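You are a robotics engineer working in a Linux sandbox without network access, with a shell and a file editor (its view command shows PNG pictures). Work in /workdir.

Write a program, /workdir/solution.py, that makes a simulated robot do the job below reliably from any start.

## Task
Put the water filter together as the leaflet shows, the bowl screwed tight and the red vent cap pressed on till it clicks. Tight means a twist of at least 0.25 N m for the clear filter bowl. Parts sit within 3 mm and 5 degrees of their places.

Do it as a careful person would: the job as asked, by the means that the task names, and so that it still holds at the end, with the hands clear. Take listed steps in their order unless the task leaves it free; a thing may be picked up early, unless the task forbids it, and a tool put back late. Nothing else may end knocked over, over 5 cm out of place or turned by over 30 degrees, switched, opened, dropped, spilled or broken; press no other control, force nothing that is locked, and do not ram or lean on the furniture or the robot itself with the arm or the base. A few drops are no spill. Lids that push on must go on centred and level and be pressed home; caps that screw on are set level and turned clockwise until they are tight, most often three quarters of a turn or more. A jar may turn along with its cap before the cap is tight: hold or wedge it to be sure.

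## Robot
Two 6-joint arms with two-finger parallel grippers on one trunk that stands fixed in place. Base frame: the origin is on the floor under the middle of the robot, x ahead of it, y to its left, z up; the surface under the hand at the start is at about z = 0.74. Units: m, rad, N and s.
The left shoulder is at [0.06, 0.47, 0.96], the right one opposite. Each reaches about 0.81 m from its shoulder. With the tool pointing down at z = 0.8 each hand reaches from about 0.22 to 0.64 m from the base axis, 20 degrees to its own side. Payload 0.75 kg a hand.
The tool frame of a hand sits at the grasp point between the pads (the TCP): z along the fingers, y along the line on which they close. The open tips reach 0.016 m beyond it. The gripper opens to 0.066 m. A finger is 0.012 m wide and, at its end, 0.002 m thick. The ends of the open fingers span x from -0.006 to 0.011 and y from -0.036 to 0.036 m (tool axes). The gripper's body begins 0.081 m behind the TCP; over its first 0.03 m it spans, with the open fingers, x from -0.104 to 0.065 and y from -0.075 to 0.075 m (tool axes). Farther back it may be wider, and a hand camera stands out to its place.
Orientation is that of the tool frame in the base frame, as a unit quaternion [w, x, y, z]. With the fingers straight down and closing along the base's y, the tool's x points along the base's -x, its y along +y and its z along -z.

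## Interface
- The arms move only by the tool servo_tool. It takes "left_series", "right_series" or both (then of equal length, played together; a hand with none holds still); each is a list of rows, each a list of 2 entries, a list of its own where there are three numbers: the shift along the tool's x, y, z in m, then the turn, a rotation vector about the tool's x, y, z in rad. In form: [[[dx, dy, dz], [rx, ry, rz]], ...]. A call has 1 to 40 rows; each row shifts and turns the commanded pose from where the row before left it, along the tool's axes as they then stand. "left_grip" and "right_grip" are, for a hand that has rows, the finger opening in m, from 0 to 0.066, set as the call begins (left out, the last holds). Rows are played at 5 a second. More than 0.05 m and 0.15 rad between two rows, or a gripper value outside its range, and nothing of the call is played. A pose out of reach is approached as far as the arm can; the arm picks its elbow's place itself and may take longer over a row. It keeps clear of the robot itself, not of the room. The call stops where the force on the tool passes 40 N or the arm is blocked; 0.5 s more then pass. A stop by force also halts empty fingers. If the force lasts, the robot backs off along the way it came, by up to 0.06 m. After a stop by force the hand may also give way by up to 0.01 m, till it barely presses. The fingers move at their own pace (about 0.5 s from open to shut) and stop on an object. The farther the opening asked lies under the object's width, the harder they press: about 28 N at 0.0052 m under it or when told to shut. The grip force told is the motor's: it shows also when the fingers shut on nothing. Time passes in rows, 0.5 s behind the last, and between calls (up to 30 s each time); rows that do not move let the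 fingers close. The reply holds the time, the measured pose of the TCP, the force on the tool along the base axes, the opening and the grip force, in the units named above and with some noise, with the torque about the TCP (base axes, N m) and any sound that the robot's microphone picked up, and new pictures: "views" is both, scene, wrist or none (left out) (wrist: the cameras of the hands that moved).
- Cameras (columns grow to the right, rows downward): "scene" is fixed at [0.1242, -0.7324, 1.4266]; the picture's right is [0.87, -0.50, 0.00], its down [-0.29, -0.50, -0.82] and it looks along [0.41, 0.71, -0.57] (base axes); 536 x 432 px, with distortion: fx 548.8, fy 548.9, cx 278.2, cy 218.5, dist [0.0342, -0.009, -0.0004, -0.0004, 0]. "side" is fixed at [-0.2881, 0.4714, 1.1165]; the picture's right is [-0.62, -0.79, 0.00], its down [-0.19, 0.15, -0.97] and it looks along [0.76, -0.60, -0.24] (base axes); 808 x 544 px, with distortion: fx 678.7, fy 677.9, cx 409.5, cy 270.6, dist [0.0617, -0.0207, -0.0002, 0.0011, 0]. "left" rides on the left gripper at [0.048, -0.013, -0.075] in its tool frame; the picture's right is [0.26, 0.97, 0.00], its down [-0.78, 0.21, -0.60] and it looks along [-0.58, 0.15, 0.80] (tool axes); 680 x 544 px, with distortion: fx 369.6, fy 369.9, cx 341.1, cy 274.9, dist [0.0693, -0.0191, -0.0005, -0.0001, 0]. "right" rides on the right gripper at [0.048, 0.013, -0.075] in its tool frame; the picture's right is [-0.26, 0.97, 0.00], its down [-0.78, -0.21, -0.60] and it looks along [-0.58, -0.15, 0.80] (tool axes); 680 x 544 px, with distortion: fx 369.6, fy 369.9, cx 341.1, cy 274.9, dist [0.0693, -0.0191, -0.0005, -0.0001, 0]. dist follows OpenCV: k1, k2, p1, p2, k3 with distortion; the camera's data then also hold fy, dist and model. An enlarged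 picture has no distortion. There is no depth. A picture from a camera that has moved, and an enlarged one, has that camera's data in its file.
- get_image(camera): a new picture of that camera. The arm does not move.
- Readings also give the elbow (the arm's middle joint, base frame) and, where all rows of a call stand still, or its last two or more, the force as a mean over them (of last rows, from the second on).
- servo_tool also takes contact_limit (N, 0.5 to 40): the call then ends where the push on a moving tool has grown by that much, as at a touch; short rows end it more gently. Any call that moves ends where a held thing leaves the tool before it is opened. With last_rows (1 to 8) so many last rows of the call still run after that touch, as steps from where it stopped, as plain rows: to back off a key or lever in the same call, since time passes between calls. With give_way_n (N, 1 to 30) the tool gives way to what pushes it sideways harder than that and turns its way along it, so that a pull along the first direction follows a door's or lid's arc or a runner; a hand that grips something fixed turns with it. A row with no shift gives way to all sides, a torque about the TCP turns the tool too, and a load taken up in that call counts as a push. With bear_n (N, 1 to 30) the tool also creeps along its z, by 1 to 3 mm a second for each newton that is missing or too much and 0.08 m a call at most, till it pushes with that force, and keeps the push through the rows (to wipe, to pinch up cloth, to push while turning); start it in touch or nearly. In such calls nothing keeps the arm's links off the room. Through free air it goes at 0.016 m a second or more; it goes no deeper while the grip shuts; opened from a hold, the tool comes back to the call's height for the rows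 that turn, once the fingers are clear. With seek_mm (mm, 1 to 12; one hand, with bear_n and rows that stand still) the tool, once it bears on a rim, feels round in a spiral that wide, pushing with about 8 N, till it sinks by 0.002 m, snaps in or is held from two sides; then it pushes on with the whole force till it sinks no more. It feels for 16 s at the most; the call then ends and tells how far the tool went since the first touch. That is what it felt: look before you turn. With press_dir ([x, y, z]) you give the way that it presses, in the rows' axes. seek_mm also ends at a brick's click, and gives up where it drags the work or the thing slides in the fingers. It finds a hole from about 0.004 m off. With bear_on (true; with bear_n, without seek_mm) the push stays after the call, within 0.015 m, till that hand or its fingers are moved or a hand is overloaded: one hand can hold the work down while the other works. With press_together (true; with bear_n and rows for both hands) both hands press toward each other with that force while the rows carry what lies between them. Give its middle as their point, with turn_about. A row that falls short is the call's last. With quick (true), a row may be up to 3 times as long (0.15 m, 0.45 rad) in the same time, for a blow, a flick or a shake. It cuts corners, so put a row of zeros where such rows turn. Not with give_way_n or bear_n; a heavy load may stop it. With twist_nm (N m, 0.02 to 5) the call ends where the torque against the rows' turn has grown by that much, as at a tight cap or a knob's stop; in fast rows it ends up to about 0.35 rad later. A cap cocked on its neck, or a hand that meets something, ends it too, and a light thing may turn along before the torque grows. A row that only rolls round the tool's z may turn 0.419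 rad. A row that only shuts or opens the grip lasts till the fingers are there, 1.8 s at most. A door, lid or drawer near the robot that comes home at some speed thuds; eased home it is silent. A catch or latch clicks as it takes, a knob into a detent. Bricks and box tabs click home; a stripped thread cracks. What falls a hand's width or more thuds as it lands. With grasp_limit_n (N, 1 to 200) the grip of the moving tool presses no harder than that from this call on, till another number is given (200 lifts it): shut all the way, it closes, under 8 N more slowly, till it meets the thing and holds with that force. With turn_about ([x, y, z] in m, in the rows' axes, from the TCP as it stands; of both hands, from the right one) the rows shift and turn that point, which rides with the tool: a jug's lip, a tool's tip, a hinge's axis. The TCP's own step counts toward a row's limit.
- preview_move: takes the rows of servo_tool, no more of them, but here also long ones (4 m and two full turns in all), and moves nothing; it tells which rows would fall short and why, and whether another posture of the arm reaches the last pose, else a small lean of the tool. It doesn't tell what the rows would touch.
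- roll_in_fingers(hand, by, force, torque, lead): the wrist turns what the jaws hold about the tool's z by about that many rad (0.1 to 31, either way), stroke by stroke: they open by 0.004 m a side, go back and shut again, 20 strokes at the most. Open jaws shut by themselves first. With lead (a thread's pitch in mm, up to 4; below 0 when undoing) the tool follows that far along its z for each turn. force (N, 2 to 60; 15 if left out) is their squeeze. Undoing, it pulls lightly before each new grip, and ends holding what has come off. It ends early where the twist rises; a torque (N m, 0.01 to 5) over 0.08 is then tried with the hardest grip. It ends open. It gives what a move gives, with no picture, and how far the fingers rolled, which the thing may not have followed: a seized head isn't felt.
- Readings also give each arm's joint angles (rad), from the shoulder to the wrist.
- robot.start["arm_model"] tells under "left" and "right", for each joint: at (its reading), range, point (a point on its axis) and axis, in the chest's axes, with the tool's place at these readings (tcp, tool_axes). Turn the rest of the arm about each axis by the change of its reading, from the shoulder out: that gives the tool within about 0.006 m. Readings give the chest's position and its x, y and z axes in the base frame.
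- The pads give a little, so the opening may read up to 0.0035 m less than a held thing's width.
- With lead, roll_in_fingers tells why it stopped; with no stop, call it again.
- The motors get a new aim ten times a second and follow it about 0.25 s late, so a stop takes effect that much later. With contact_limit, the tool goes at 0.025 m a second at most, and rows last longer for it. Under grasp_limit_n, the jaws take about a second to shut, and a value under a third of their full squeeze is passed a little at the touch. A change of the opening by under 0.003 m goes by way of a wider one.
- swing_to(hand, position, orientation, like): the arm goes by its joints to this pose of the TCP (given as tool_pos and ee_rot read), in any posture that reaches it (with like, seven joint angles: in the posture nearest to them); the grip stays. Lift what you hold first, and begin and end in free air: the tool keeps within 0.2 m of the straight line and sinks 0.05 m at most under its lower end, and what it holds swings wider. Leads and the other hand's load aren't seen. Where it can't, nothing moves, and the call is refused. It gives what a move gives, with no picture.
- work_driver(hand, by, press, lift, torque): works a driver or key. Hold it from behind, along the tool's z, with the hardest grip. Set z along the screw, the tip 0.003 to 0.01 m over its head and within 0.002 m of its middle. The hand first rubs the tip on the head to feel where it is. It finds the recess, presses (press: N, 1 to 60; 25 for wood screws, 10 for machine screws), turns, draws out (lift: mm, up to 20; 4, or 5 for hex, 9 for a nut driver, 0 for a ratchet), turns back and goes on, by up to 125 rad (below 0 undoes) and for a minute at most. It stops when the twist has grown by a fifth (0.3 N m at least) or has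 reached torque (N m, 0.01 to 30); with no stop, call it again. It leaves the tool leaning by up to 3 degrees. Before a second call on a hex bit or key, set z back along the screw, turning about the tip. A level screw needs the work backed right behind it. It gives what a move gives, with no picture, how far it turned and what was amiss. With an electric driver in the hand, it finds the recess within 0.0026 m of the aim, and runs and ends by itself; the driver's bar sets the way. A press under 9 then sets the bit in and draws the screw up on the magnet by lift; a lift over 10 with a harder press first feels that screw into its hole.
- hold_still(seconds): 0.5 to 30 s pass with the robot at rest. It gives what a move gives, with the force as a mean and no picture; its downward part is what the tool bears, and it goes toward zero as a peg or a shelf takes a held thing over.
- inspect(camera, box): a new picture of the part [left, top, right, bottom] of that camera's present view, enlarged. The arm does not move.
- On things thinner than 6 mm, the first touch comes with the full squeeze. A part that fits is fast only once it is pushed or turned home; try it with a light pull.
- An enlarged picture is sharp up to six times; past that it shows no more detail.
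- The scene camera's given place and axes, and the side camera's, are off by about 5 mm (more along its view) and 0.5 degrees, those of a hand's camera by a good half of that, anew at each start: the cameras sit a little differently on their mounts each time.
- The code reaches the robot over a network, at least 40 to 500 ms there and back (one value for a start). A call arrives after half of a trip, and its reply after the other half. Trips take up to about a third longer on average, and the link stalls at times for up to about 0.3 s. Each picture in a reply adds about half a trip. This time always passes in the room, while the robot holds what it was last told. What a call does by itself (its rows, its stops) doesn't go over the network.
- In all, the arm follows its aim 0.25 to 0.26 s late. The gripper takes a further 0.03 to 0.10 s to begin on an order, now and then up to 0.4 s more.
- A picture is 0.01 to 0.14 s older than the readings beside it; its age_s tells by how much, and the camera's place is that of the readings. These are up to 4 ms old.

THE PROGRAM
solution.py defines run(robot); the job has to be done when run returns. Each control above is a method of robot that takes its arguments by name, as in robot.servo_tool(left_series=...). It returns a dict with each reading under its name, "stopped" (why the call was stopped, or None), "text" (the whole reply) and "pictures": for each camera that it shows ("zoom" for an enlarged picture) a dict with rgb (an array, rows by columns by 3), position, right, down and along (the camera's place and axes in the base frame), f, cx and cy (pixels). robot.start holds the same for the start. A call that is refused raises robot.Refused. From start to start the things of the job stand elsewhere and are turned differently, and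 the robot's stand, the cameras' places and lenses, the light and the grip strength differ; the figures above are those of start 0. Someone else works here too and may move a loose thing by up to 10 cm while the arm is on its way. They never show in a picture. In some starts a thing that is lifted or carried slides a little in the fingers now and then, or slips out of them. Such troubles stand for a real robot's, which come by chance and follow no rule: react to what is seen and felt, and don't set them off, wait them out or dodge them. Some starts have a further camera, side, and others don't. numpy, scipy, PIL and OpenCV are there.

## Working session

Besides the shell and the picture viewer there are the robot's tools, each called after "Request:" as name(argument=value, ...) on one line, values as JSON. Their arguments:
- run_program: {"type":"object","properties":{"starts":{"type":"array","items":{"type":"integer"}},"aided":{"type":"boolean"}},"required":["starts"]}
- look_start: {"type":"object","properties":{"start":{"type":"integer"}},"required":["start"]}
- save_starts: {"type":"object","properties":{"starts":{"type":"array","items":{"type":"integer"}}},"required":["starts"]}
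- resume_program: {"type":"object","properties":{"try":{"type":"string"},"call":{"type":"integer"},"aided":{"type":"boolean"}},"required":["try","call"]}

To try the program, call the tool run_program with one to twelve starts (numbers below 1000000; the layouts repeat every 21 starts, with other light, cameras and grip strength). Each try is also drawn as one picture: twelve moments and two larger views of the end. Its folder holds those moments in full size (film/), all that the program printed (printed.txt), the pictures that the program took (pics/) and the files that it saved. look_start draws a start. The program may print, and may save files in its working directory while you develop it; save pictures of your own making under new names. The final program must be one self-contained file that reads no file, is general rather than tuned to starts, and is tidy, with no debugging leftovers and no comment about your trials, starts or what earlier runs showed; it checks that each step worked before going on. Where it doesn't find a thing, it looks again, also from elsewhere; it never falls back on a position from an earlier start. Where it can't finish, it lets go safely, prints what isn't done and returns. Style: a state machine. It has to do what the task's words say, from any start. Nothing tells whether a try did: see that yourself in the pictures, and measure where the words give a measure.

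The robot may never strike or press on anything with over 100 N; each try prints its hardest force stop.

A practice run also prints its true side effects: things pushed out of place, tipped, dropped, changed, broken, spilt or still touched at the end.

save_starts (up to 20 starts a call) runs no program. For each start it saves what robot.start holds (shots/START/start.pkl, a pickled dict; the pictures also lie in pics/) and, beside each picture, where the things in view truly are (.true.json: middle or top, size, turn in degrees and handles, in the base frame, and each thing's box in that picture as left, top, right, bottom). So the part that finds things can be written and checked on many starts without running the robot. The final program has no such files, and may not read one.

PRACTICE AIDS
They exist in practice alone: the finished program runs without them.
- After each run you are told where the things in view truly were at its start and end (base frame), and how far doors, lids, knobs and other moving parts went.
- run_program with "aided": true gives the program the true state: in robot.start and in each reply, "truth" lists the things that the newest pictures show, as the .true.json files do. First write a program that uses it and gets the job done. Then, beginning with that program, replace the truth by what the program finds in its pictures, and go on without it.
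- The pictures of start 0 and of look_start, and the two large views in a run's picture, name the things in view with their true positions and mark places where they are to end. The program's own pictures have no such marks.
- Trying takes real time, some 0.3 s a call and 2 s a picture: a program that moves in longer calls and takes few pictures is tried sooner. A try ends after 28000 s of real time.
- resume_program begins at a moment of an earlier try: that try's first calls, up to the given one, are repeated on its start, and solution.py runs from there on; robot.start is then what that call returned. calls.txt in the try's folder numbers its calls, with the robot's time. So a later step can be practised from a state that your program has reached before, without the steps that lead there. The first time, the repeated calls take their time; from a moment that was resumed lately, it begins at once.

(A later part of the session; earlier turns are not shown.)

```bash
cd /workdir; cat src/1_base.py src/4_arm.py
```

```text
"""Assemble the water filter: seal ring, yellow and green cartridge, bowl, vent cap.

Outlines of the parts are fitted to the pictures. Every fit refines one joint estimate of where
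the parts are and of how far the arms and cameras lie from their readings. A state machine picks
each part with a leaning hand, aligns it over the filter head, fits it and checks the result.
"""
import copy
from dataclasses import dataclass
from functools import lru_cache
from itertools import product

import cv2
import numpy as np
from scipy.ndimage import maximum_filter1d
from scipy.spatial import ConvexHull
from scipy.spatial.transform import Rotation

MM = 0.001
DEG = np.pi / 180
UP = np.array([0.0, 0.0, 1.0])
TABLE_Z = 0.74
WIDE_OPEN = 0.066
HANDS = ("left", "right")


def other_hand(hand):
    return "right" if hand == "left" else "left"


# ---------------------------------------------------------------- geometry

def norm(vector):
    return float(np.linalg.norm(vector))


def unit(vector):
    return np.asarray(vector, float) / max(norm(vector), 1e-12)


def wrap(angle):
    return (angle + np.pi) % (2 * np.pi) - np.pi


def ramp(value, low, high):
    return np.clip((value - low) / (high - low), 0.0, 1.0)


def heading(azimuth):
    return np.array([np.cos(azimuth), np.sin(azimuth), 0.0])


def turn(vector):
    return cv2.Rodrigues(np.asarray(vector, float))[0]


def turn_vector(matrix):
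    return Rotation.from_matrix(matrix).as_rotvec()


def turn_between(first, second):
    """The shortest rotation that takes one unit vector to another."""
    axis = np.cross(first, second)
    return turn(unit(axis) * np.arctan2(norm(axis), first @ second))


def pose(rotation=None, position=(0.0, 0.0, 0.0)):
    result = np.eye(4)
    if rotation is not None:
        result[:3, :3] = rotation
    result[:3, 3] = position
    return result


def nudge(vector):
    """The pose given by a rotation vector followed by a shift."""
    return pose(turn(vector[:3]), vector[3:6])


def about(point, rotation):
    return pose(rotation, point - rotation @ point)


def shifted(frame, shift):
    return pose(frame[:3, :3], frame[:3, 3] + shift)


def inverse(frame):
    return pose(frame[:3, :3].T, -frame[:3, :3].T @ frame[:3, 3])


def apply(frame, points):
    return points @ frame[:3, :3].T + frame[:3, 3]


def tilt_of(frame):
    return float(np.arccos(np.clip(frame[2, 2], -1.0, 1.0)))


def lathe(profile, count=60):
    """Points of a round body, from (radius, height) pairs in mm."""
    angle = np.linspace(0, 2 * np.pi, count, endpoint=False)
    return MM * np.concatenate([np.column_stack([r * np.cos(angle), r * np.sin(angle), np.full(count, z)])
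                                for r, z in profile])


def block(size, middle, radius=0.0):
    """Points of a box with rounded edges, from sizes in mm."""
    ball = np.zeros((1, 3))
    if radius:
        ball = radius * lathe([(np.cos(e), np.sin(e)) for e in np.linspace(-1.5, 1.5, 7)], 12)
    signs = np.array([[x, y, z] for x in (-1, 1) for y in (-1, 1) for z in (-1, 1)])
    corners = MM * (signs * (np.array(size) / 2 - radius) + middle)
    return (corners[:, None] + ball).reshape(-1, 3)


# ---------------------------------------------------------------- shapes

class Piece:
    """A convex piece of a thing. Its colour lies inside its outline, or outside if it is a hole."""

    def __init__(self, points, colour=None, hole=False, solid=True):
        self.points, self.colour, self.hole = points, colour, hole
        self.planes = None
        if solid and not hole:
            self.planes = np.unique(ConvexHull(points).equations.round(7), axis=0)

    def hides(self, eye, points):
        """Whether the piece lies between the eye and each point, all in its own frame."""
        start = self.planes[:, :3] @ eye + self.planes[:, 3] + 0.4 * MM
        rate = (points - eye) @ self.planes[:, :3].T
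        crossing = -start / np.where(np.abs(rate) < 1e-12, 1e-12, rate)
        enters = np.where(rate < 0, crossing, 0.0).max(1)
        leaves = np.where(rate >= 0, crossing, 1.0).min(1)
        return enters < np.minimum(leaves, 1.0)


@dataclass
class Shape:
    """A thing that stands on its origin, with z up its axis."""
    title: str
    colour: str
    radius: float
    height: float
    pieces: list


def cartridge(title, colour, height):
    profile = [(20.75, 0), (22, 1.25), (22, height - 1.25), (20.75, height)]
    return Shape(title, colour, 22 * MM, height * MM, [Piece(lathe(profile), colour)])


def finger(side, opening, whole):
    """The tip of a finger in the tool frame, or all of it."""
    sections = [(16.5, -1.6, 8.4, 0.0, 1.7), (-12.0, -11.3, 14.8, 2.5, 11.8)]
    if whole:
        sections += [(-47.0, -26.0, 26.0, 2.5, 27.0), (-70.0, -24.0, 24.0, 2.5, 29.0)]
    return MM * np.array([[x, side * (opening / MM / 2 + y), z] for z, x0, x1, y0, y1 in sections
                          for x in (x0, x1) for y in (y0, y1)])


BLOCK_TOP = 29.4 * MM
NECK_TOP = 52.6 * MM
TUBE_TOP = 136.7 * MM
GLASS_TOP = 108.4 * MM
LEAFLET_WIDTH, LEAFLET_LEAN = 0.42, 0.152

SHAPES = {
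    "head": Shape("filter head", "blue", 62 * MM, TUBE_TOP, [
        Piece(block((74.4, 99.3, 29.4), (0, 0, 14.7), 3.6), "blue"),
        Piece(lathe([(24.8, 29.4), (25.25, 40), (25.25, 50.4), (23.5, 52.6)]), "blue"),
        Piece(lathe([(5.03, 52.6), (5.03, 135.1), (3.4, 136.7)], 36), "white"),
        Piece(block((122, 24, 4), (0, 0, 2))),
        Piece(block((14, 186, 16), (0, 0, 13)))]),
    "ring": Shape("black seal ring", "black", 29.5 * MM, 8 * MM, [
        Piece(lathe([(29.2, 0), (29.46, 0.3), (29.46, 7.6), (29.2, 7.9)]), "black", solid=False),
        Piece(lathe([(25.76, 0.4)]), "black", hole=True),
        Piece(lathe([(25.76, 7.5)]), "black", hole=True)]),
    "yellow": cartridge("yellow softener cartridge", "yellow", 48),
    "green": cartridge("green carbon cartridge", "green", 32),
    "bowl": Shape("clear filter bowl", "blue", 29.3 * MM, 118.5 * MM, [
        Piece(lathe([(29.7, 0), (30.05, 1), (30.05, 14), (29.7, 15.1)]), "blue"),
        Piece(lathe([(29.2, 15.1)]), "blue", hole=True),
        Piece(lathe([(29.2, 15.1), (29.2, 105.8), (26.6, 108.4)]), "glass"),
        Piece(lathe([(4.2, 108.4), (4.2, 117.8), (3.5, 118.5)], 36), "steel")]),
    "cap": Shape("red vent cap", "red", 9.2 * MM, 17 * MM, [
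        Piece(lathe([(8.7, 0), (9.2, 2.5), (9.2, 12.5), (8.7, 14.5), (7.4, 16.9)], 48), "red")]),
    "leaflet": Shape("leaflet", "white", 0.21, 0.265, [
        Piece(MM * np.array([[x, y, z] for y in (-210, 210) for x, z in ((0, 0), (4, 0), (152, 265), (156, 265))]))]),
}
PARTS = ("ring", "yellow", "green", "bowl", "cap")

# On the head, the bowl's blue collar cannot be told from the blue neck: only glass and stud count there.
BOWL_ON_HEAD = [Piece(lathe([(30, 0), (30, 25)]))] + SHAPES["bowl"].pieces[2:]


# ---------------------------------------------------------------- the arms

def about_y(angle):
    c, s = np.cos(angle), np.sin(angle)
    return np.array([[c, 0, s], [0, 1, 0], [-s, 0, c]])


def about_z(angle):
    c, s = np.cos(angle), np.sin(angle)
    return np.array([[c, -s, 0], [s, c, 0], [0, 0, 1]])


def leaning(azimuth, lean):
    """The tool's orientation with level jaws, leaning from straight down toward an azimuth."""
    return about_z(azimuth) @ about_y(np.pi - lean)


class Arm:
    """Kinematics and motion of one arm, in the terms of its own readings.

    The joints are waist, shoulder, elbow, forearm roll, wrist pitch and tool roll.
    """

    REAL_JOINTS = [0, 1, 3, 4, 5, 6]
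    LEVERS = np.array([0.6, 0.6, 0.45, 0.12, 0.2, 0.08])
    LAG = np.array([[-0.003, 0.0027, -0.016, -0.002, -0.005, -0.003], [0.0025, 0.0035, -0.002, 0.004, 0.002, 0.002]])
    SHOULDER_LAG_PER_REACH = np.array([-0.08, -0.02])
    STIFFNESS = np.array([43.0, 265.0, 227.0, 10.4, 37.0, 10.4])

    def __init__(self, robot, hand):
        self.robot, self.hand = robot, hand
        model = robot.start["arm_model"][hand]
        self.side = 1 if hand == "left" else -1
        self.signs = np.array([-self.side, 1, 1, -self.side, 1, -self.side])
        points = np.array(model["point"]) + robot.start["chest position"]
        self.shoulder = points[1]
        upper = points[3] - points[1]
        self.lengths = norm(upper), norm(points[5] - points[3]), norm(np.subtract(model["tcp"], model["point"][5]))
        self.crook = np.arccos(unit(upper)[2]) * np.sign(upper[:2] @ (points[5] - points[1])[:2]) - model["at"][1]
        self.limits = np.sort(np.array(model["range"])[self.REAL_JOINTS] * self.signs[:, None], axis=1)
        self.read(robot.start)
        self.command, self.synced = self.tool, False
        self.bias = np.zeros(3)
        self.camera_poses, self.sounds = [], []

    def read(self, reply):
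        w, x, y, z = reply[self.hand + "_ee_rot"]
        self.tool = pose(Rotation.from_quat([x, y, z, w]).as_matrix(), reply[self.hand + "_tool_pos"])
        self.opening = reply[self.hand + "_opening"]
        self.squeeze = reply[self.hand + "_grip_force"]
        self.force = np.array(reply[self.hand + "_force"])
        self.torque = np.array(reply[self.hand + "_wrist_torque"])
        self.joints = self.refine(np.array(reply[self.hand + "_joint angles"])[self.REAL_JOINTS] * self.signs, self.tool)

    def note_camera(self, view):
        """Average where the hand's camera is read to be in the tool frame."""
        self.camera_poses.append(inverse(self.tool) @ view.read_pose)
        mean = np.mean(self.camera_poses, axis=0)
        u, _, vt = np.linalg.svd(mean[:3, :3])
        self.camera = pose(u @ vt, mean[:3, 3])

    def chain(self, joints):
        """The tool's pose, and a point on each joint's axis with its direction."""
        waist = about_z(joints[0])
        elbow = self.shoulder + self.lengths[0] * (waist @ about_y(joints[1] + self.crook))[:, 2]
        forearm = waist @ about_y(joints[1] + joints[2]) @ about_z(joints[3])
        wrist = elbow + self.lengths[1] * forearm[:, 2]
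        tool = forearm @ about_y(joints[4]) @ about_z(joints[5])
        points = np.array([self.shoulder, self.shoulder, elbow, wrist, wrist, wrist])
        axes = np.array([UP, waist[:, 1], waist[:, 1], forearm[:, 2], forearm[:, 1], tool[:, 2]])
        return pose(tool, wrist + self.lengths[2] * tool[:, 2]), points, axes

    def jacobian(self, joints):
        tool, points, axes = self.chain(joints)
        return tool, np.vstack([np.cross(axes, tool[:3, 3] - points).T, axes.T])

    def refine(self, joints, goal):
        """Joint angles close to the given ones that put the tool at the goal."""
        weight = np.array([1, 1, 1, 0.2, 0.2, 0.2])
        for _ in range(4):
            tool, jacobian = self.jacobian(joints)
            error = weight * np.append(goal[:3, 3] - tool[:3, 3], turn_vector(goal[:3, :3] @ tool[:3, :3].T))
            jacobian = jacobian * weight[:, None]
            joints = joints + np.linalg.solve(jacobian.T @ jacobian + 2e-4 * np.eye(6), jacobian.T @ error)
        return joints

    def stretch(self, goal):
        """How far the wrist is from the shoulder, as a share of the arm's length."""
        return norm(goal[:3, 3] - self.lengths[2] * goal[:3, 2] - self.shoulder) / sum(self.lengths[:2])

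    def solve(self, goal, near=None):
        """Joint angles for a tool pose; of the two wrist postures, the one nearer to the given angles."""
        upper, fore, hand = self.lengths
        reach = goal[:3, 3] - hand * goal[:3, 2] - self.shoulder
        distance = np.clip(norm(reach), 0.05, upper + fore - 1e-4)
        waist = np.arctan2(reach[1], reach[0])
        slant = np.arctan2(norm(reach[:2]), reach[2])
        first = slant - np.arccos((upper ** 2 + distance ** 2 - fore ** 2) / (2 * upper * distance))
        second = slant + np.arccos(np.clip((fore ** 2 + distance ** 2 - upper ** 2) / (2 * fore * distance), -1, 1))
        wrist = (about_z(waist) @ about_y(second)).T @ goal[:3, :3]
        options = []
        for sign in (1, -1):
            roll = np.arctan2(sign * wrist[1, 2], sign * wrist[0, 2])
            pitch = sign * np.arccos(np.clip(wrist[2, 2], -1, 1))
            rest = (about_z(roll) @ about_y(pitch)).T @ wrist
            shoulder = first - self.crook
            options.append(np.array([waist, shoulder, second - shoulder, roll, pitch, np.arctan2(rest[1, 0], rest[0, 0])]))
        near = np.zeros(6) if near is None else near
        return min(options, key=lambda q: np.abs(q - near)[[3, 5]].sum() + 10 * (self.margin(q) < 0))

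    def margin(self, joints):
        return float(min((joints - self.limits[:, 0]).min(), (self.limits[:, 1] - joints).min()))

    def path(self, first, last, step):
        """Joint angles along which the grasp point goes straight and the wrist turns evenly."""
        start, end = self.chain(first)[0], self.chain(last)[0]
        count = max(norm(end[:3, 3] - start[:3, 3]) / step, np.abs(last - first).max() / min(8 * step, 0.16),
                    norm(turn_vector(start[:3, :3].T @ end[:3, :3])) / min(6 * step, 0.11), 1)
        path = []
        for share in np.linspace(0, 1, int(np.ceil(count)) + 1)[1:]:
            joints = first + share * (last - first)
            for _ in range(3):
                tool, jacobian = self.jacobian(joints)
                error = start[:3, 3] + share * (end[:3, 3] - start[:3, 3]) - tool[:3, 3]
                joints[:3] += np.linalg.solve(jacobian[:3, :3].T @ jacobian[:3, :3] + 1e-3 * np.eye(3), jacobian[:3, :3].T @ error)
            path.append(joints)
        return path

    def sync(self):
        """Make sure of the commanded pose, by swinging to where the tool already is."""
        joints = self.joints + self.lags(self.joints).mean(0)
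        goal = self.chain(joints)[0]
        like = np.insert(joints * self.signs, 2, 0.0)
        try:
            self.read(self.robot.swing_to(hand=self.hand, position=goal[:3, 3].round(4).tolist(), like=like.tolist(),
                                          orientation=np.roll(Rotation.from_matrix(goal[:3, :3]).as_quat(), 1).tolist()))
        except self.robot.Refused:
            return
        self.command, self.synced = goal, True

    def play(self, commands, **options):
        """Send tool poses as rows, and keep track of the commanded pose."""
        rows, poses = [], []
        current = self.command
        for target in commands:
            step = inverse(current) @ target
            count = int(max(norm(step[:3, 3]) / 0.045, norm(turn_vector(step[:3, :3])) / 0.14)) + 1
            for left in range(count, 0, -1):
                step = inverse(current) @ target
                shift, vector = (step[:3, 3] / left).round(4), (turn_vector(step[:3, :3]) / left).round(4)
                rows.append([shift.tolist(), vector.tolist()])
                current = current @ pose(turn(vector), shift)
                poses.append(current)
        for first in range(0, len(rows), 40):
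            reply = self.robot.servo_tool(**{self.hand + "_series": rows[first:first + 40]}, **options)
            self.read(reply)
            self.command = poses[:first + 40][-1]
            self.sounds += [line for line in reply["text"].splitlines() if line.startswith("heard")]
            if reply["stopped"] or "out of reach" in reply["text"]:
                self.command, self.synced = self.tool, False
                break
        return reply

    def lags(self, joints):
        """How far the aims must lie from the joints to keep them turning backward, and forward."""
        lags = self.LAG.copy()
        lags[:, 1] += self.SHOULDER_LAG_PER_REACH * norm((self.chain(joints)[1][3] - self.shoulder)[:2])
        return lags

    def follow(self, path, **options):
        """Move along joint angles, leading each joint by what its friction holds it back, then relax."""
        before, aims = self.joints, []
        forward, started = np.zeros(6, bool), np.zeros(6, bool)
        for joints in path:
            moving = np.abs(joints - before) * self.LEVERS > 0.15 * MM
            forward = np.where(moving, joints > before, forward)
            started |= moving
            before = np.where(moving, joints, before)
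            lags = self.lags(joints)
            aims.append(joints + np.where(started, np.where(forward, lags[1], lags[0]), lags.mean(0)))
        aims += [aims[-1], aims[-1], path[-1] + lags.mean(0)]
        return self.play([self.chain(aim)[0] for aim in aims], **options)

    def push(self, force, twist=0.0, **options):
        """Press straight down and twist clockwise, by aiming each joint beyond where it stands."""
        strained = -self.jacobian(self.joints)[1].T @ np.append(force * UP, twist * UP) / self.STIFFNESS
        lags = self.lags(self.joints)
        beyond = strained + (lags[1] - lags[0]) / 2 * np.clip(strained / 0.002, -1, 1)
        aims = [self.joints + lags.mean(0) + share * beyond for share in (0.5, 0.75, 1, 1, 1)]
        return self.play([self.chain(aim)[0] for aim in aims], **options)

    def grip(self, opening):
        return self.play([self.command] * 2, **{self.hand + "_grip": opening})
```

```bash
cd /workdir; cat src/7_job.py
```

```text
# ---------------------------------------------------------------- the job

# Where else a hand's camera looks for a missing thing: x, y to its own side, z, azimuth and lean.
LOOKOUTS = [(0.28, 0.20, 1.02, 0, -15), (0.44, 0.30, 0.99, -65, 10), (0.30, 0.34, 1.0, 20, 0), (0.40, 0.14, 1.02, -10, 5)]
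MOVED_ON_TABLE = np.array([0.0, 0.0, 0.0, 0.008, 0.008, 0.0])
SLID_IN_HAND = np.array([0.12, 0.12, 0.0, 0.003, 0.003, 0.005])
STOP_TWIST, PROOF_TWIST = 0.4, 0.6
MOST_SETBACKS = 14


class Job:
    """The state machine. Each state is a method that does one step, checks it and returns the next state."""

    def __init__(self, robot):
        self.cell = Cell(robot)
        self.scene = self.cell.scene
        self.to_do = list(PARTS)
        self.plan = NO_PLAN
        self.turned = 0.0

    def run(self):
        state, setbacks = self.begin, 0
        while state:
            try:
                state = state()
            except (Trouble, self.cell.robot.Refused) as trouble:
                print("Setback: %s." % trouble)
                setbacks += 1
                state = self.recover if setbacks < MOST_SETBACKS else self.give_up

    # -------- what the states share

    @property
    def arm(self):
        return self.cell.arms[self.plan.hand]

    @property
    def tool(self):
        return self.scene.pose_of(self.plan.hand)

    @property
    def title(self):
        return SHAPES[self.plan.name].title

    def holds_part(self):
        width = HOLDS[self.plan.name].width
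        return abs(self.arm.opening - width) < min(0.5 * width, 0.005)

    def on_head(self, name):
        """The pose of a part in the head's frame."""
        return inverse(self.scene.pose_of("head")) @ self.scene.pose_of(name)

    def carrying(self, foot, azimuth=None):
        """The tool's pose that stands the held part upright with its foot at a point."""
        local = self.scene.local(self.plan.name)
        rotation = leaning(self.plan.place_azimuth if azimuth is None else azimuth, self.plan.lean)
        rotation = turn_between(rotation @ local[:3, 2], self.scene.pose_of("head")[:3, 2]) @ rotation
        return pose(rotation, foot - rotation @ local[:3, 3])

    def over_head(self, height, back=0.0):
        return self.carrying(apply(self.scene.pose_of("head"), height * UP) - back * heading(self.plan.place_azimuth))

    def hover(self, height, tolerance, back=0.0):
        self.cell.settle(self.plan.hand, self.over_head(height, back), tolerance, self.scene.local(self.plan.name)[:3, 3])

    def find_bearings(self, view):
        """Refine where a view's camera is from the assembly in it."""
        fitted = [name for name in PARTS if name not in self.to_do]
        for name in ["head"] + (["bowl"] if "bowl" in fitted else fitted[1:]):
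            self.scene.observe(view, name, surprise=4.0)
        return view

    def own_view(self):
        return self.find_bearings(self.cell.look(self.plan.hand))

    def side_view(self):
        """A close view of the assembly and the part from the idle hand, or None."""
        points = np.vstack([apply(self.scene.pose_of(name), skin(name)) for name in ("head", self.plan.name)])
        view = self.cell.close_up(other_hand(self.plan.hand), points)
        return view and self.find_bearings(view)

    def look_at_load(self, from_side=False):
        """Check that the part is still held, and see how it sits in the fingers."""
        name = self.plan.name
        view = self.own_view()
        if not self.holds_part():
            raise Trouble("the %s has slipped out of the fingers" % self.title)
        self.scene.loosen(name, 0.25 * IN_HAND)
        seen = self.scene.track(view, name, SLID_IN_HAND)
        view = self.side_view() if from_side or not seen else None
        if not (view and self.scene.track(view, name, SLID_IN_HAND) or seen):
            raise Trouble("the %s is not seen where it was taken" % self.title)

    def let_go(self, frame, sigma, parent=None):
        """Open the fingers, note where the part was left, and draw the hand back."""
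        name = self.plan.name
        self.arm.follow([self.arm.joints], **{self.plan.hand + "_grip": HOLDS[name].opening})
        self.arm.grip(HOLDS[name].opening)
        self.scene.put(name, frame, sigma, parent)
        self.cell.move(self.plan.hand, backed(self.tool, 0.08 if name == "bowl" else 0.06))

    def take_in(self, views):
        """Bring the head and the loose parts up to date with some views. Returns what is missing."""
        for name in ["head"] + self.to_do:
            known = name in self.scene.anchors
            if known and (any([self.scene.observe(view, name) for view in views]) or name == "head"):
                continue
            last_seen = self.scene.pose_of(name) if known else None
            if find_upright(self.scene, views, name):
                for view in views:
                    self.scene.observe(view, name)
            elif known:
                self.scene.put(name, last_seen, ON_TABLE)
        return [name for name in ["head"] + self.to_do if name not in self.scene.anchors]

    # -------- finding and choosing

    def begin(self):
        for hand in HANDS:
            self.cell.park(hand)
        views = self.cell.first_views + [self.cell.look(hand) for hand in HANDS]
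        find_leaflet(self.scene, views)
        return self.search if self.take_in(views) else self.choose

    def survey(self):
        return self.search if self.take_in(self.cell.look_all()) else self.choose

    def search(self):
        """Look from other places until nothing is missing."""
        for (x, y, z, azimuth, lean), hand in product(LOOKOUTS, HANDS):
            arm = self.cell.arms[hand]
            goal = pose(leaning(arm.side * azimuth * DEG, lean * DEG), [x, arm.side * y, z])
            self.cell.park(other_hand(hand))
            if strain(arm, goal) < np.inf and Room(self.scene, hand, WIDE_OPEN).clearance(goal) > 0.02:
                self.cell.travel(hand, goal, WIDE_OPEN)
                if not self.take_in([self.cell.look(hand), self.cell.look("scene")]):
                    break
        for name in ("head", self.to_do[0]):
            if name not in self.scene.anchors:
                raise Trouble("the %s is not to be seen" % SHAPES[name].title)
        return self.choose

    def choose(self):
        plan = plan_next(self.scene, self.to_do)
        if plan.cost == np.inf:
            name = self.to_do[0]
            self.scene.forget(name)
            raise Trouble("no hand can get at the %s" % SHAPES[name].title)
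        self.plan = plan
        return self.approach

    # -------- taking and carrying

    def approach(self):
        """Bring the open fingers round the part, looking at it on the way."""
        name, hand = self.plan.name, self.plan.hand
        planned = self.scene.pose_of(name)[:3, 3]

        def grasp():
            return holding(name, self.scene.pose_of(name)[:3, 3], self.plan.pick_azimuth, self.plan.lean, self.plan.side)

        def look():
            if not self.scene.track(self.own_view(), name, MOVED_ON_TABLE):
                self.scene.forget(name)
                raise Trouble("the %s is not where it was" % self.title)
            if norm(self.scene.pose_of(name)[:3, 3] - planned) > 0.015:
                raise Trouble("the %s stands elsewhere than was planned for" % self.title)

        self.cell.park(other_hand(hand))
        self.cell.travel(hand, standing_off(name, grasp(), self.plan.steep), HOLDS[name].opening)
        self.scene.loosen(name, 0.15 * MOVED_ON_TABLE)
        look()
        self.cell.settle(hand, backed(grasp(), 0.085 if name == "bowl" else 0.03, self.plan.steep), 2 * MM)
        look()
        self.cell.settle(hand, grasp(), 1.3 * MM)
        return self.lift

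    def lift(self):
        name, hand = self.plan.name, self.plan.hand
        self.arm.grip(0.0)
        self.arm.sounds.clear()
        if not self.holds_part():
            raise Trouble("the fingers did not close on the %s" % self.title)
        self.scene.put(name, inverse(self.tool) @ self.scene.pose_of(name), IN_HAND * [1, 1, 1, 2, 2, 2] if name == "ring" else IN_HAND, hand)
        self.cell.move(hand, shifted(self.tool, 0.03 * UP))
        self.look_at_load()
        return self.carry if self.plan.spot is None else self.set_down

    def set_down(self):
        """Stand the held part on its spot on the table."""
        name, hand, spot = self.plan.name, self.plan.hand, self.plan.spot
        self.cell.travel(hand, self.carrying(spot + 0.03 * UP))
        self.look_at_load()
        self.cell.settle(hand, self.carrying(spot + 0.008 * UP), 2 * MM)
        self.cell.move(hand, shifted(self.carrying(spot - 0.002 * UP), self.arm.bias), step=0.003)
        self.let_go(pose(None, [*self.scene.pose_of(name)[:2, 3], TABLE_Z]), 0.3 * ON_TABLE)
        if not self.scene.track(self.cell.look(hand), name, MOVED_ON_TABLE):
            self.scene.forget(name)
        return self.survey

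    def carry(self):
        """Bring the held part over the assembly, and line it up by what the hand's camera sees of both."""
        top = ENTRIES[self.plan.name]
        self.cell.travel(self.plan.hand, self.over_head(top + 0.014, 0.07))
        self.look_at_load()
        self.hover(top + 0.012, 2 * MM)
        self.look_at_load(from_side=True)
        return {"ring": self.fit_ring, "bowl": self.fit_bowl, "cap": self.fit_cap}.get(self.plan.name, self.fit_cartridge)

    # -------- fitting

    def enter(self, top, depth, needed):
        """Lower the held part over something that ends at a height.

        Each landing on the rim rules out a patch of places for the opening; the next try aims at the likeliest one left.
        """
        name, hand = self.plan.name, self.plan.hand
        axes = about_z(self.plan.place_azimuth)[:, :2]
        offsets = MM * np.stack(np.meshgrid(*[np.arange(-4, 4.1, 0.25)] * 2), -1)
        belief = (1 + ((offsets / [1.2 * MM, 0.8 * MM]) ** 2).sum(-1) / 4) ** -3
        self.hover(top + 0.006, 0.9 * MM)
        for _ in range(14):
            aim = offsets.reshape(-1, 2)[cv2.GaussianBlur(belief, (0, 0), 3).argmax()]
            shift = self.arm.bias + axes @ aim
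            self.cell.move(hand, shifted(self.over_head(top + 0.01), shift), shifted(self.over_head(top - depth), shift), step=0.003)
            self.look_at_load(from_side=True)
            landed = axes.T @ (self.scene.pose_of(name)[:3, 3] - apply(self.scene.pose_of("head"), top * UP))
            if self.on_head(name)[2, 3] < top - needed and norm(landed) < (1.2 * MM if name == "ring" else 4 * MM):
                return
            belief *= 1 - 0.85 * np.exp(-(np.linalg.norm(offsets - landed, axis=-1) / MM) ** 4)
            self.arm.bias = np.clip(self.arm.bias + 0.4 * axes @ (aim - landed), -5 * MM, 5 * MM)
        raise Trouble("the %s does not go on" % self.title)

    def leave_on_head(self, height):
        self.let_go(pose(None, height * UP), np.array([0.03, 0.03, 1e-4, 0.001, 0.001, 0.003]), "head")

    def seen_at(self, height):
        """Whether the hand's camera shows the part level on the head at a height. If so, it is noted there."""
        name = self.plan.name
        if not any([self.scene.observe(view, name) for view in (self.own_view(), self.side_view()) if view]):
            return False
        frame = self.on_head(name)
        if norm(frame[:3, 3] - height * UP) > 2.5 * MM or tilt_of(frame) > 4 * DEG:
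            return False
        self.scene.put(name, pose(None, height * UP), ON_HEAD, "head")
        return True

    def fit_ring(self):
        """The finger inside the ring stops on the neck, so the ring drops the rest of the way."""
        self.hover(NECK_TOP + 0.01, 1.5 * MM)
        self.look_at_load(from_side=True)
        self.enter(NECK_TOP, 0.004, 0.0013)
        self.leave_on_head(SEATS["ring"])
        return self.check

    def fit_cartridge(self):
        seat = SEATS[self.plan.name]
        self.enter(TUBE_TOP, 0.009, 0.0035)
        self.cell.move(self.plan.hand, shifted(self.over_head(seat - 0.002), self.arm.bias), step=0.006)
        self.leave_on_head(seat)
        return self.check

    def fit_bowl(self):
        self.hover(TUBE_TOP - 0.002, 1.2 * MM)
        self.hover(NECK_TOP + 0.012, 1.5 * MM)
        self.look_at_load(from_side=True)
        self.enter(NECK_TOP, 0.009, 0.004)
        self.leave_on_head(THREAD_START)
        self.turned = 0.0
        if not self.seen_at(THREAD_START):
            raise Trouble("the bowl does not sit level on the neck")
        return self.screw

    def round_bowl(self, azimuth):
        """The tool's pose with the fingers round the bowl, as deep as that has been screwed."""
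        height = max(THREAD_START - THREAD_PITCH * self.turned / (2 * np.pi), SEATS["bowl"])
        return holding("bowl", apply(self.scene.pose_of("head"), height * UP), azimuth, self.plan.lean, 1)

    def screw(self):
        """Bring the open fingers round the bowl on its neck. Strokes go from the pick to the place azimuth."""
        self.plan = plan_strokes(self.scene)
        if self.plan is NO_PLAN:
            raise Trouble("no hand can turn the bowl")
        hand, middle = self.plan.hand, (self.plan.pick_azimuth + self.plan.place_azimuth) / 2
        self.cell.park(other_hand(hand))
        self.cell.travel(hand, backed(self.round_bowl(middle), 0.08), WIDE_OPEN)
        self.scene.observe(self.own_view(), "bowl", surprise=4.0)
        self.cell.settle(hand, self.round_bowl(middle), 1.5 * MM)
        return self.stroke

    def stroke(self):
        """Swing the open fingers back, grip the bowl and turn it clockwise as far as the arm goes."""
        hand, first, last = self.plan.hand, self.plan.pick_azimuth, self.plan.place_azimuth
        if self.turned > 1.7 * THREAD_LENGTH:
            raise Trouble("the bowl turns without getting tight")
        azimuth = first - wrap(first - np.arctan2(*self.tool[1::-1, 2]))
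        self.cell.sweep(hand, [self.round_bowl(a) for a in np.linspace(azimuth, first, int(abs(first - azimuth) / (6 * DEG)) + 2)])
        self.arm.grip(0.0)
        if not self.holds_part():
            raise Trouble("the fingers did not close on the bowl")
        step = 2 * DEG if self.turned + first - last > THREAD_LENGTH else 4 * DEG
        start, axis = self.tool, self.scene.pose_of("head")[:3, 3]
        goals = [shifted(about(axis, about_z(share * (last - first))) @ start, -0.003 * min(3 * share, 1) * UP)
                 for share in np.linspace(0, 1, int((first - last) / step) + 1)[1:]]
        stopped = self.cell.sweep(hand, goals, twist_nm=STOP_TWIST)["stopped"]
        self.turned -= turn_vector(self.tool[:3, :3] @ start[:3, :3].T)[2]
        if stopped:
            return self.prove_tight
        self.arm.grip(WIDE_OPEN)
        return self.stroke

    def prove_tight(self):
        """The bowl is tight if it stands against a steady twist well above the one asked for."""
        self.arm.push(2.0, PROOF_TWIST)
        twist = -self.arm.torque[2]
        self.arm.push(0.0, **{self.plan.hand + "_grip": WIDE_OPEN})
        if twist < 0.8 * PROOF_TWIST:
            return self.stroke
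        if self.turned < 0.8 * THREAD_LENGTH:
            raise Trouble("the bowl jams before it is screwed down")
        self.leave_on_head(SEATS["bowl"])
        return self.check

    def snapped(self):
        """Whether the cap was heard to snap on, and has not been heard to pop off since."""
        heard = " ".join(self.arm.sounds)
        return max(heard.rfind("snap"), heard.rfind("click")) > heard.rfind("pop")

    def fit_cap(self):
        self.enter(ENTRIES["cap"], 0.007, 0.003)
        if not self.snapped():
            self.cell.move(self.plan.hand, shifted(self.over_head(SEATS["cap"] - 0.002), self.arm.bias), step=0.003)
        for force in (5, 8, 12, 16, 21):
            if not self.snapped():
                self.arm.push(force)
        if not self.snapped():
            raise Trouble("the cap does not click")
        self.arm.push(1.0, **{self.plan.hand + "_grip": HOLDS["cap"].opening})
        self.leave_on_head(SEATS["cap"])
        if not self.snapped():
            raise Trouble("the cap has come off again")
        return self.check

    def check(self):
        """See that the part just left on the head is at home."""
        if not self.seen_at(SEATS[self.plan.name]):
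            raise Trouble("the %s is not seen in its place" % self.title)
        self.to_do.remove(self.plan.name)
        print("Fitted: %s." % self.title)
        return self.survey if self.to_do else self.finish

    # -------- setbacks and the end

    def recover(self):
        """Free the hand, putting down what it holds, and look over the table anew."""
        name, hand = self.plan.name, self.plan.hand
        if hand is None:
            return self.survey
        in_hand = name in self.scene.anchors and self.scene.parent(name) == hand
        if in_hand and self.holds_part():
            return self.give_up
        if in_hand:
            self.scene.forget(name)
        if name in self.scene.anchors and self.scene.parent(name) == "head":
            return self.give_up
        self.arm.grip(HOLDS[name].opening)
        self.cell.move(hand, backed(self.tool, 0.04, True))
        self.cell.park(hand)
        return self.survey

    def finish(self):
        for hand in HANDS:
            self.cell.park(hand)
        print("The filter is put together.")

    def give_up(self):
        print("Not done: %s." % ", ".join(SHAPES[name].title for name in self.to_do))


def run(robot):
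    Job(robot).run()
```

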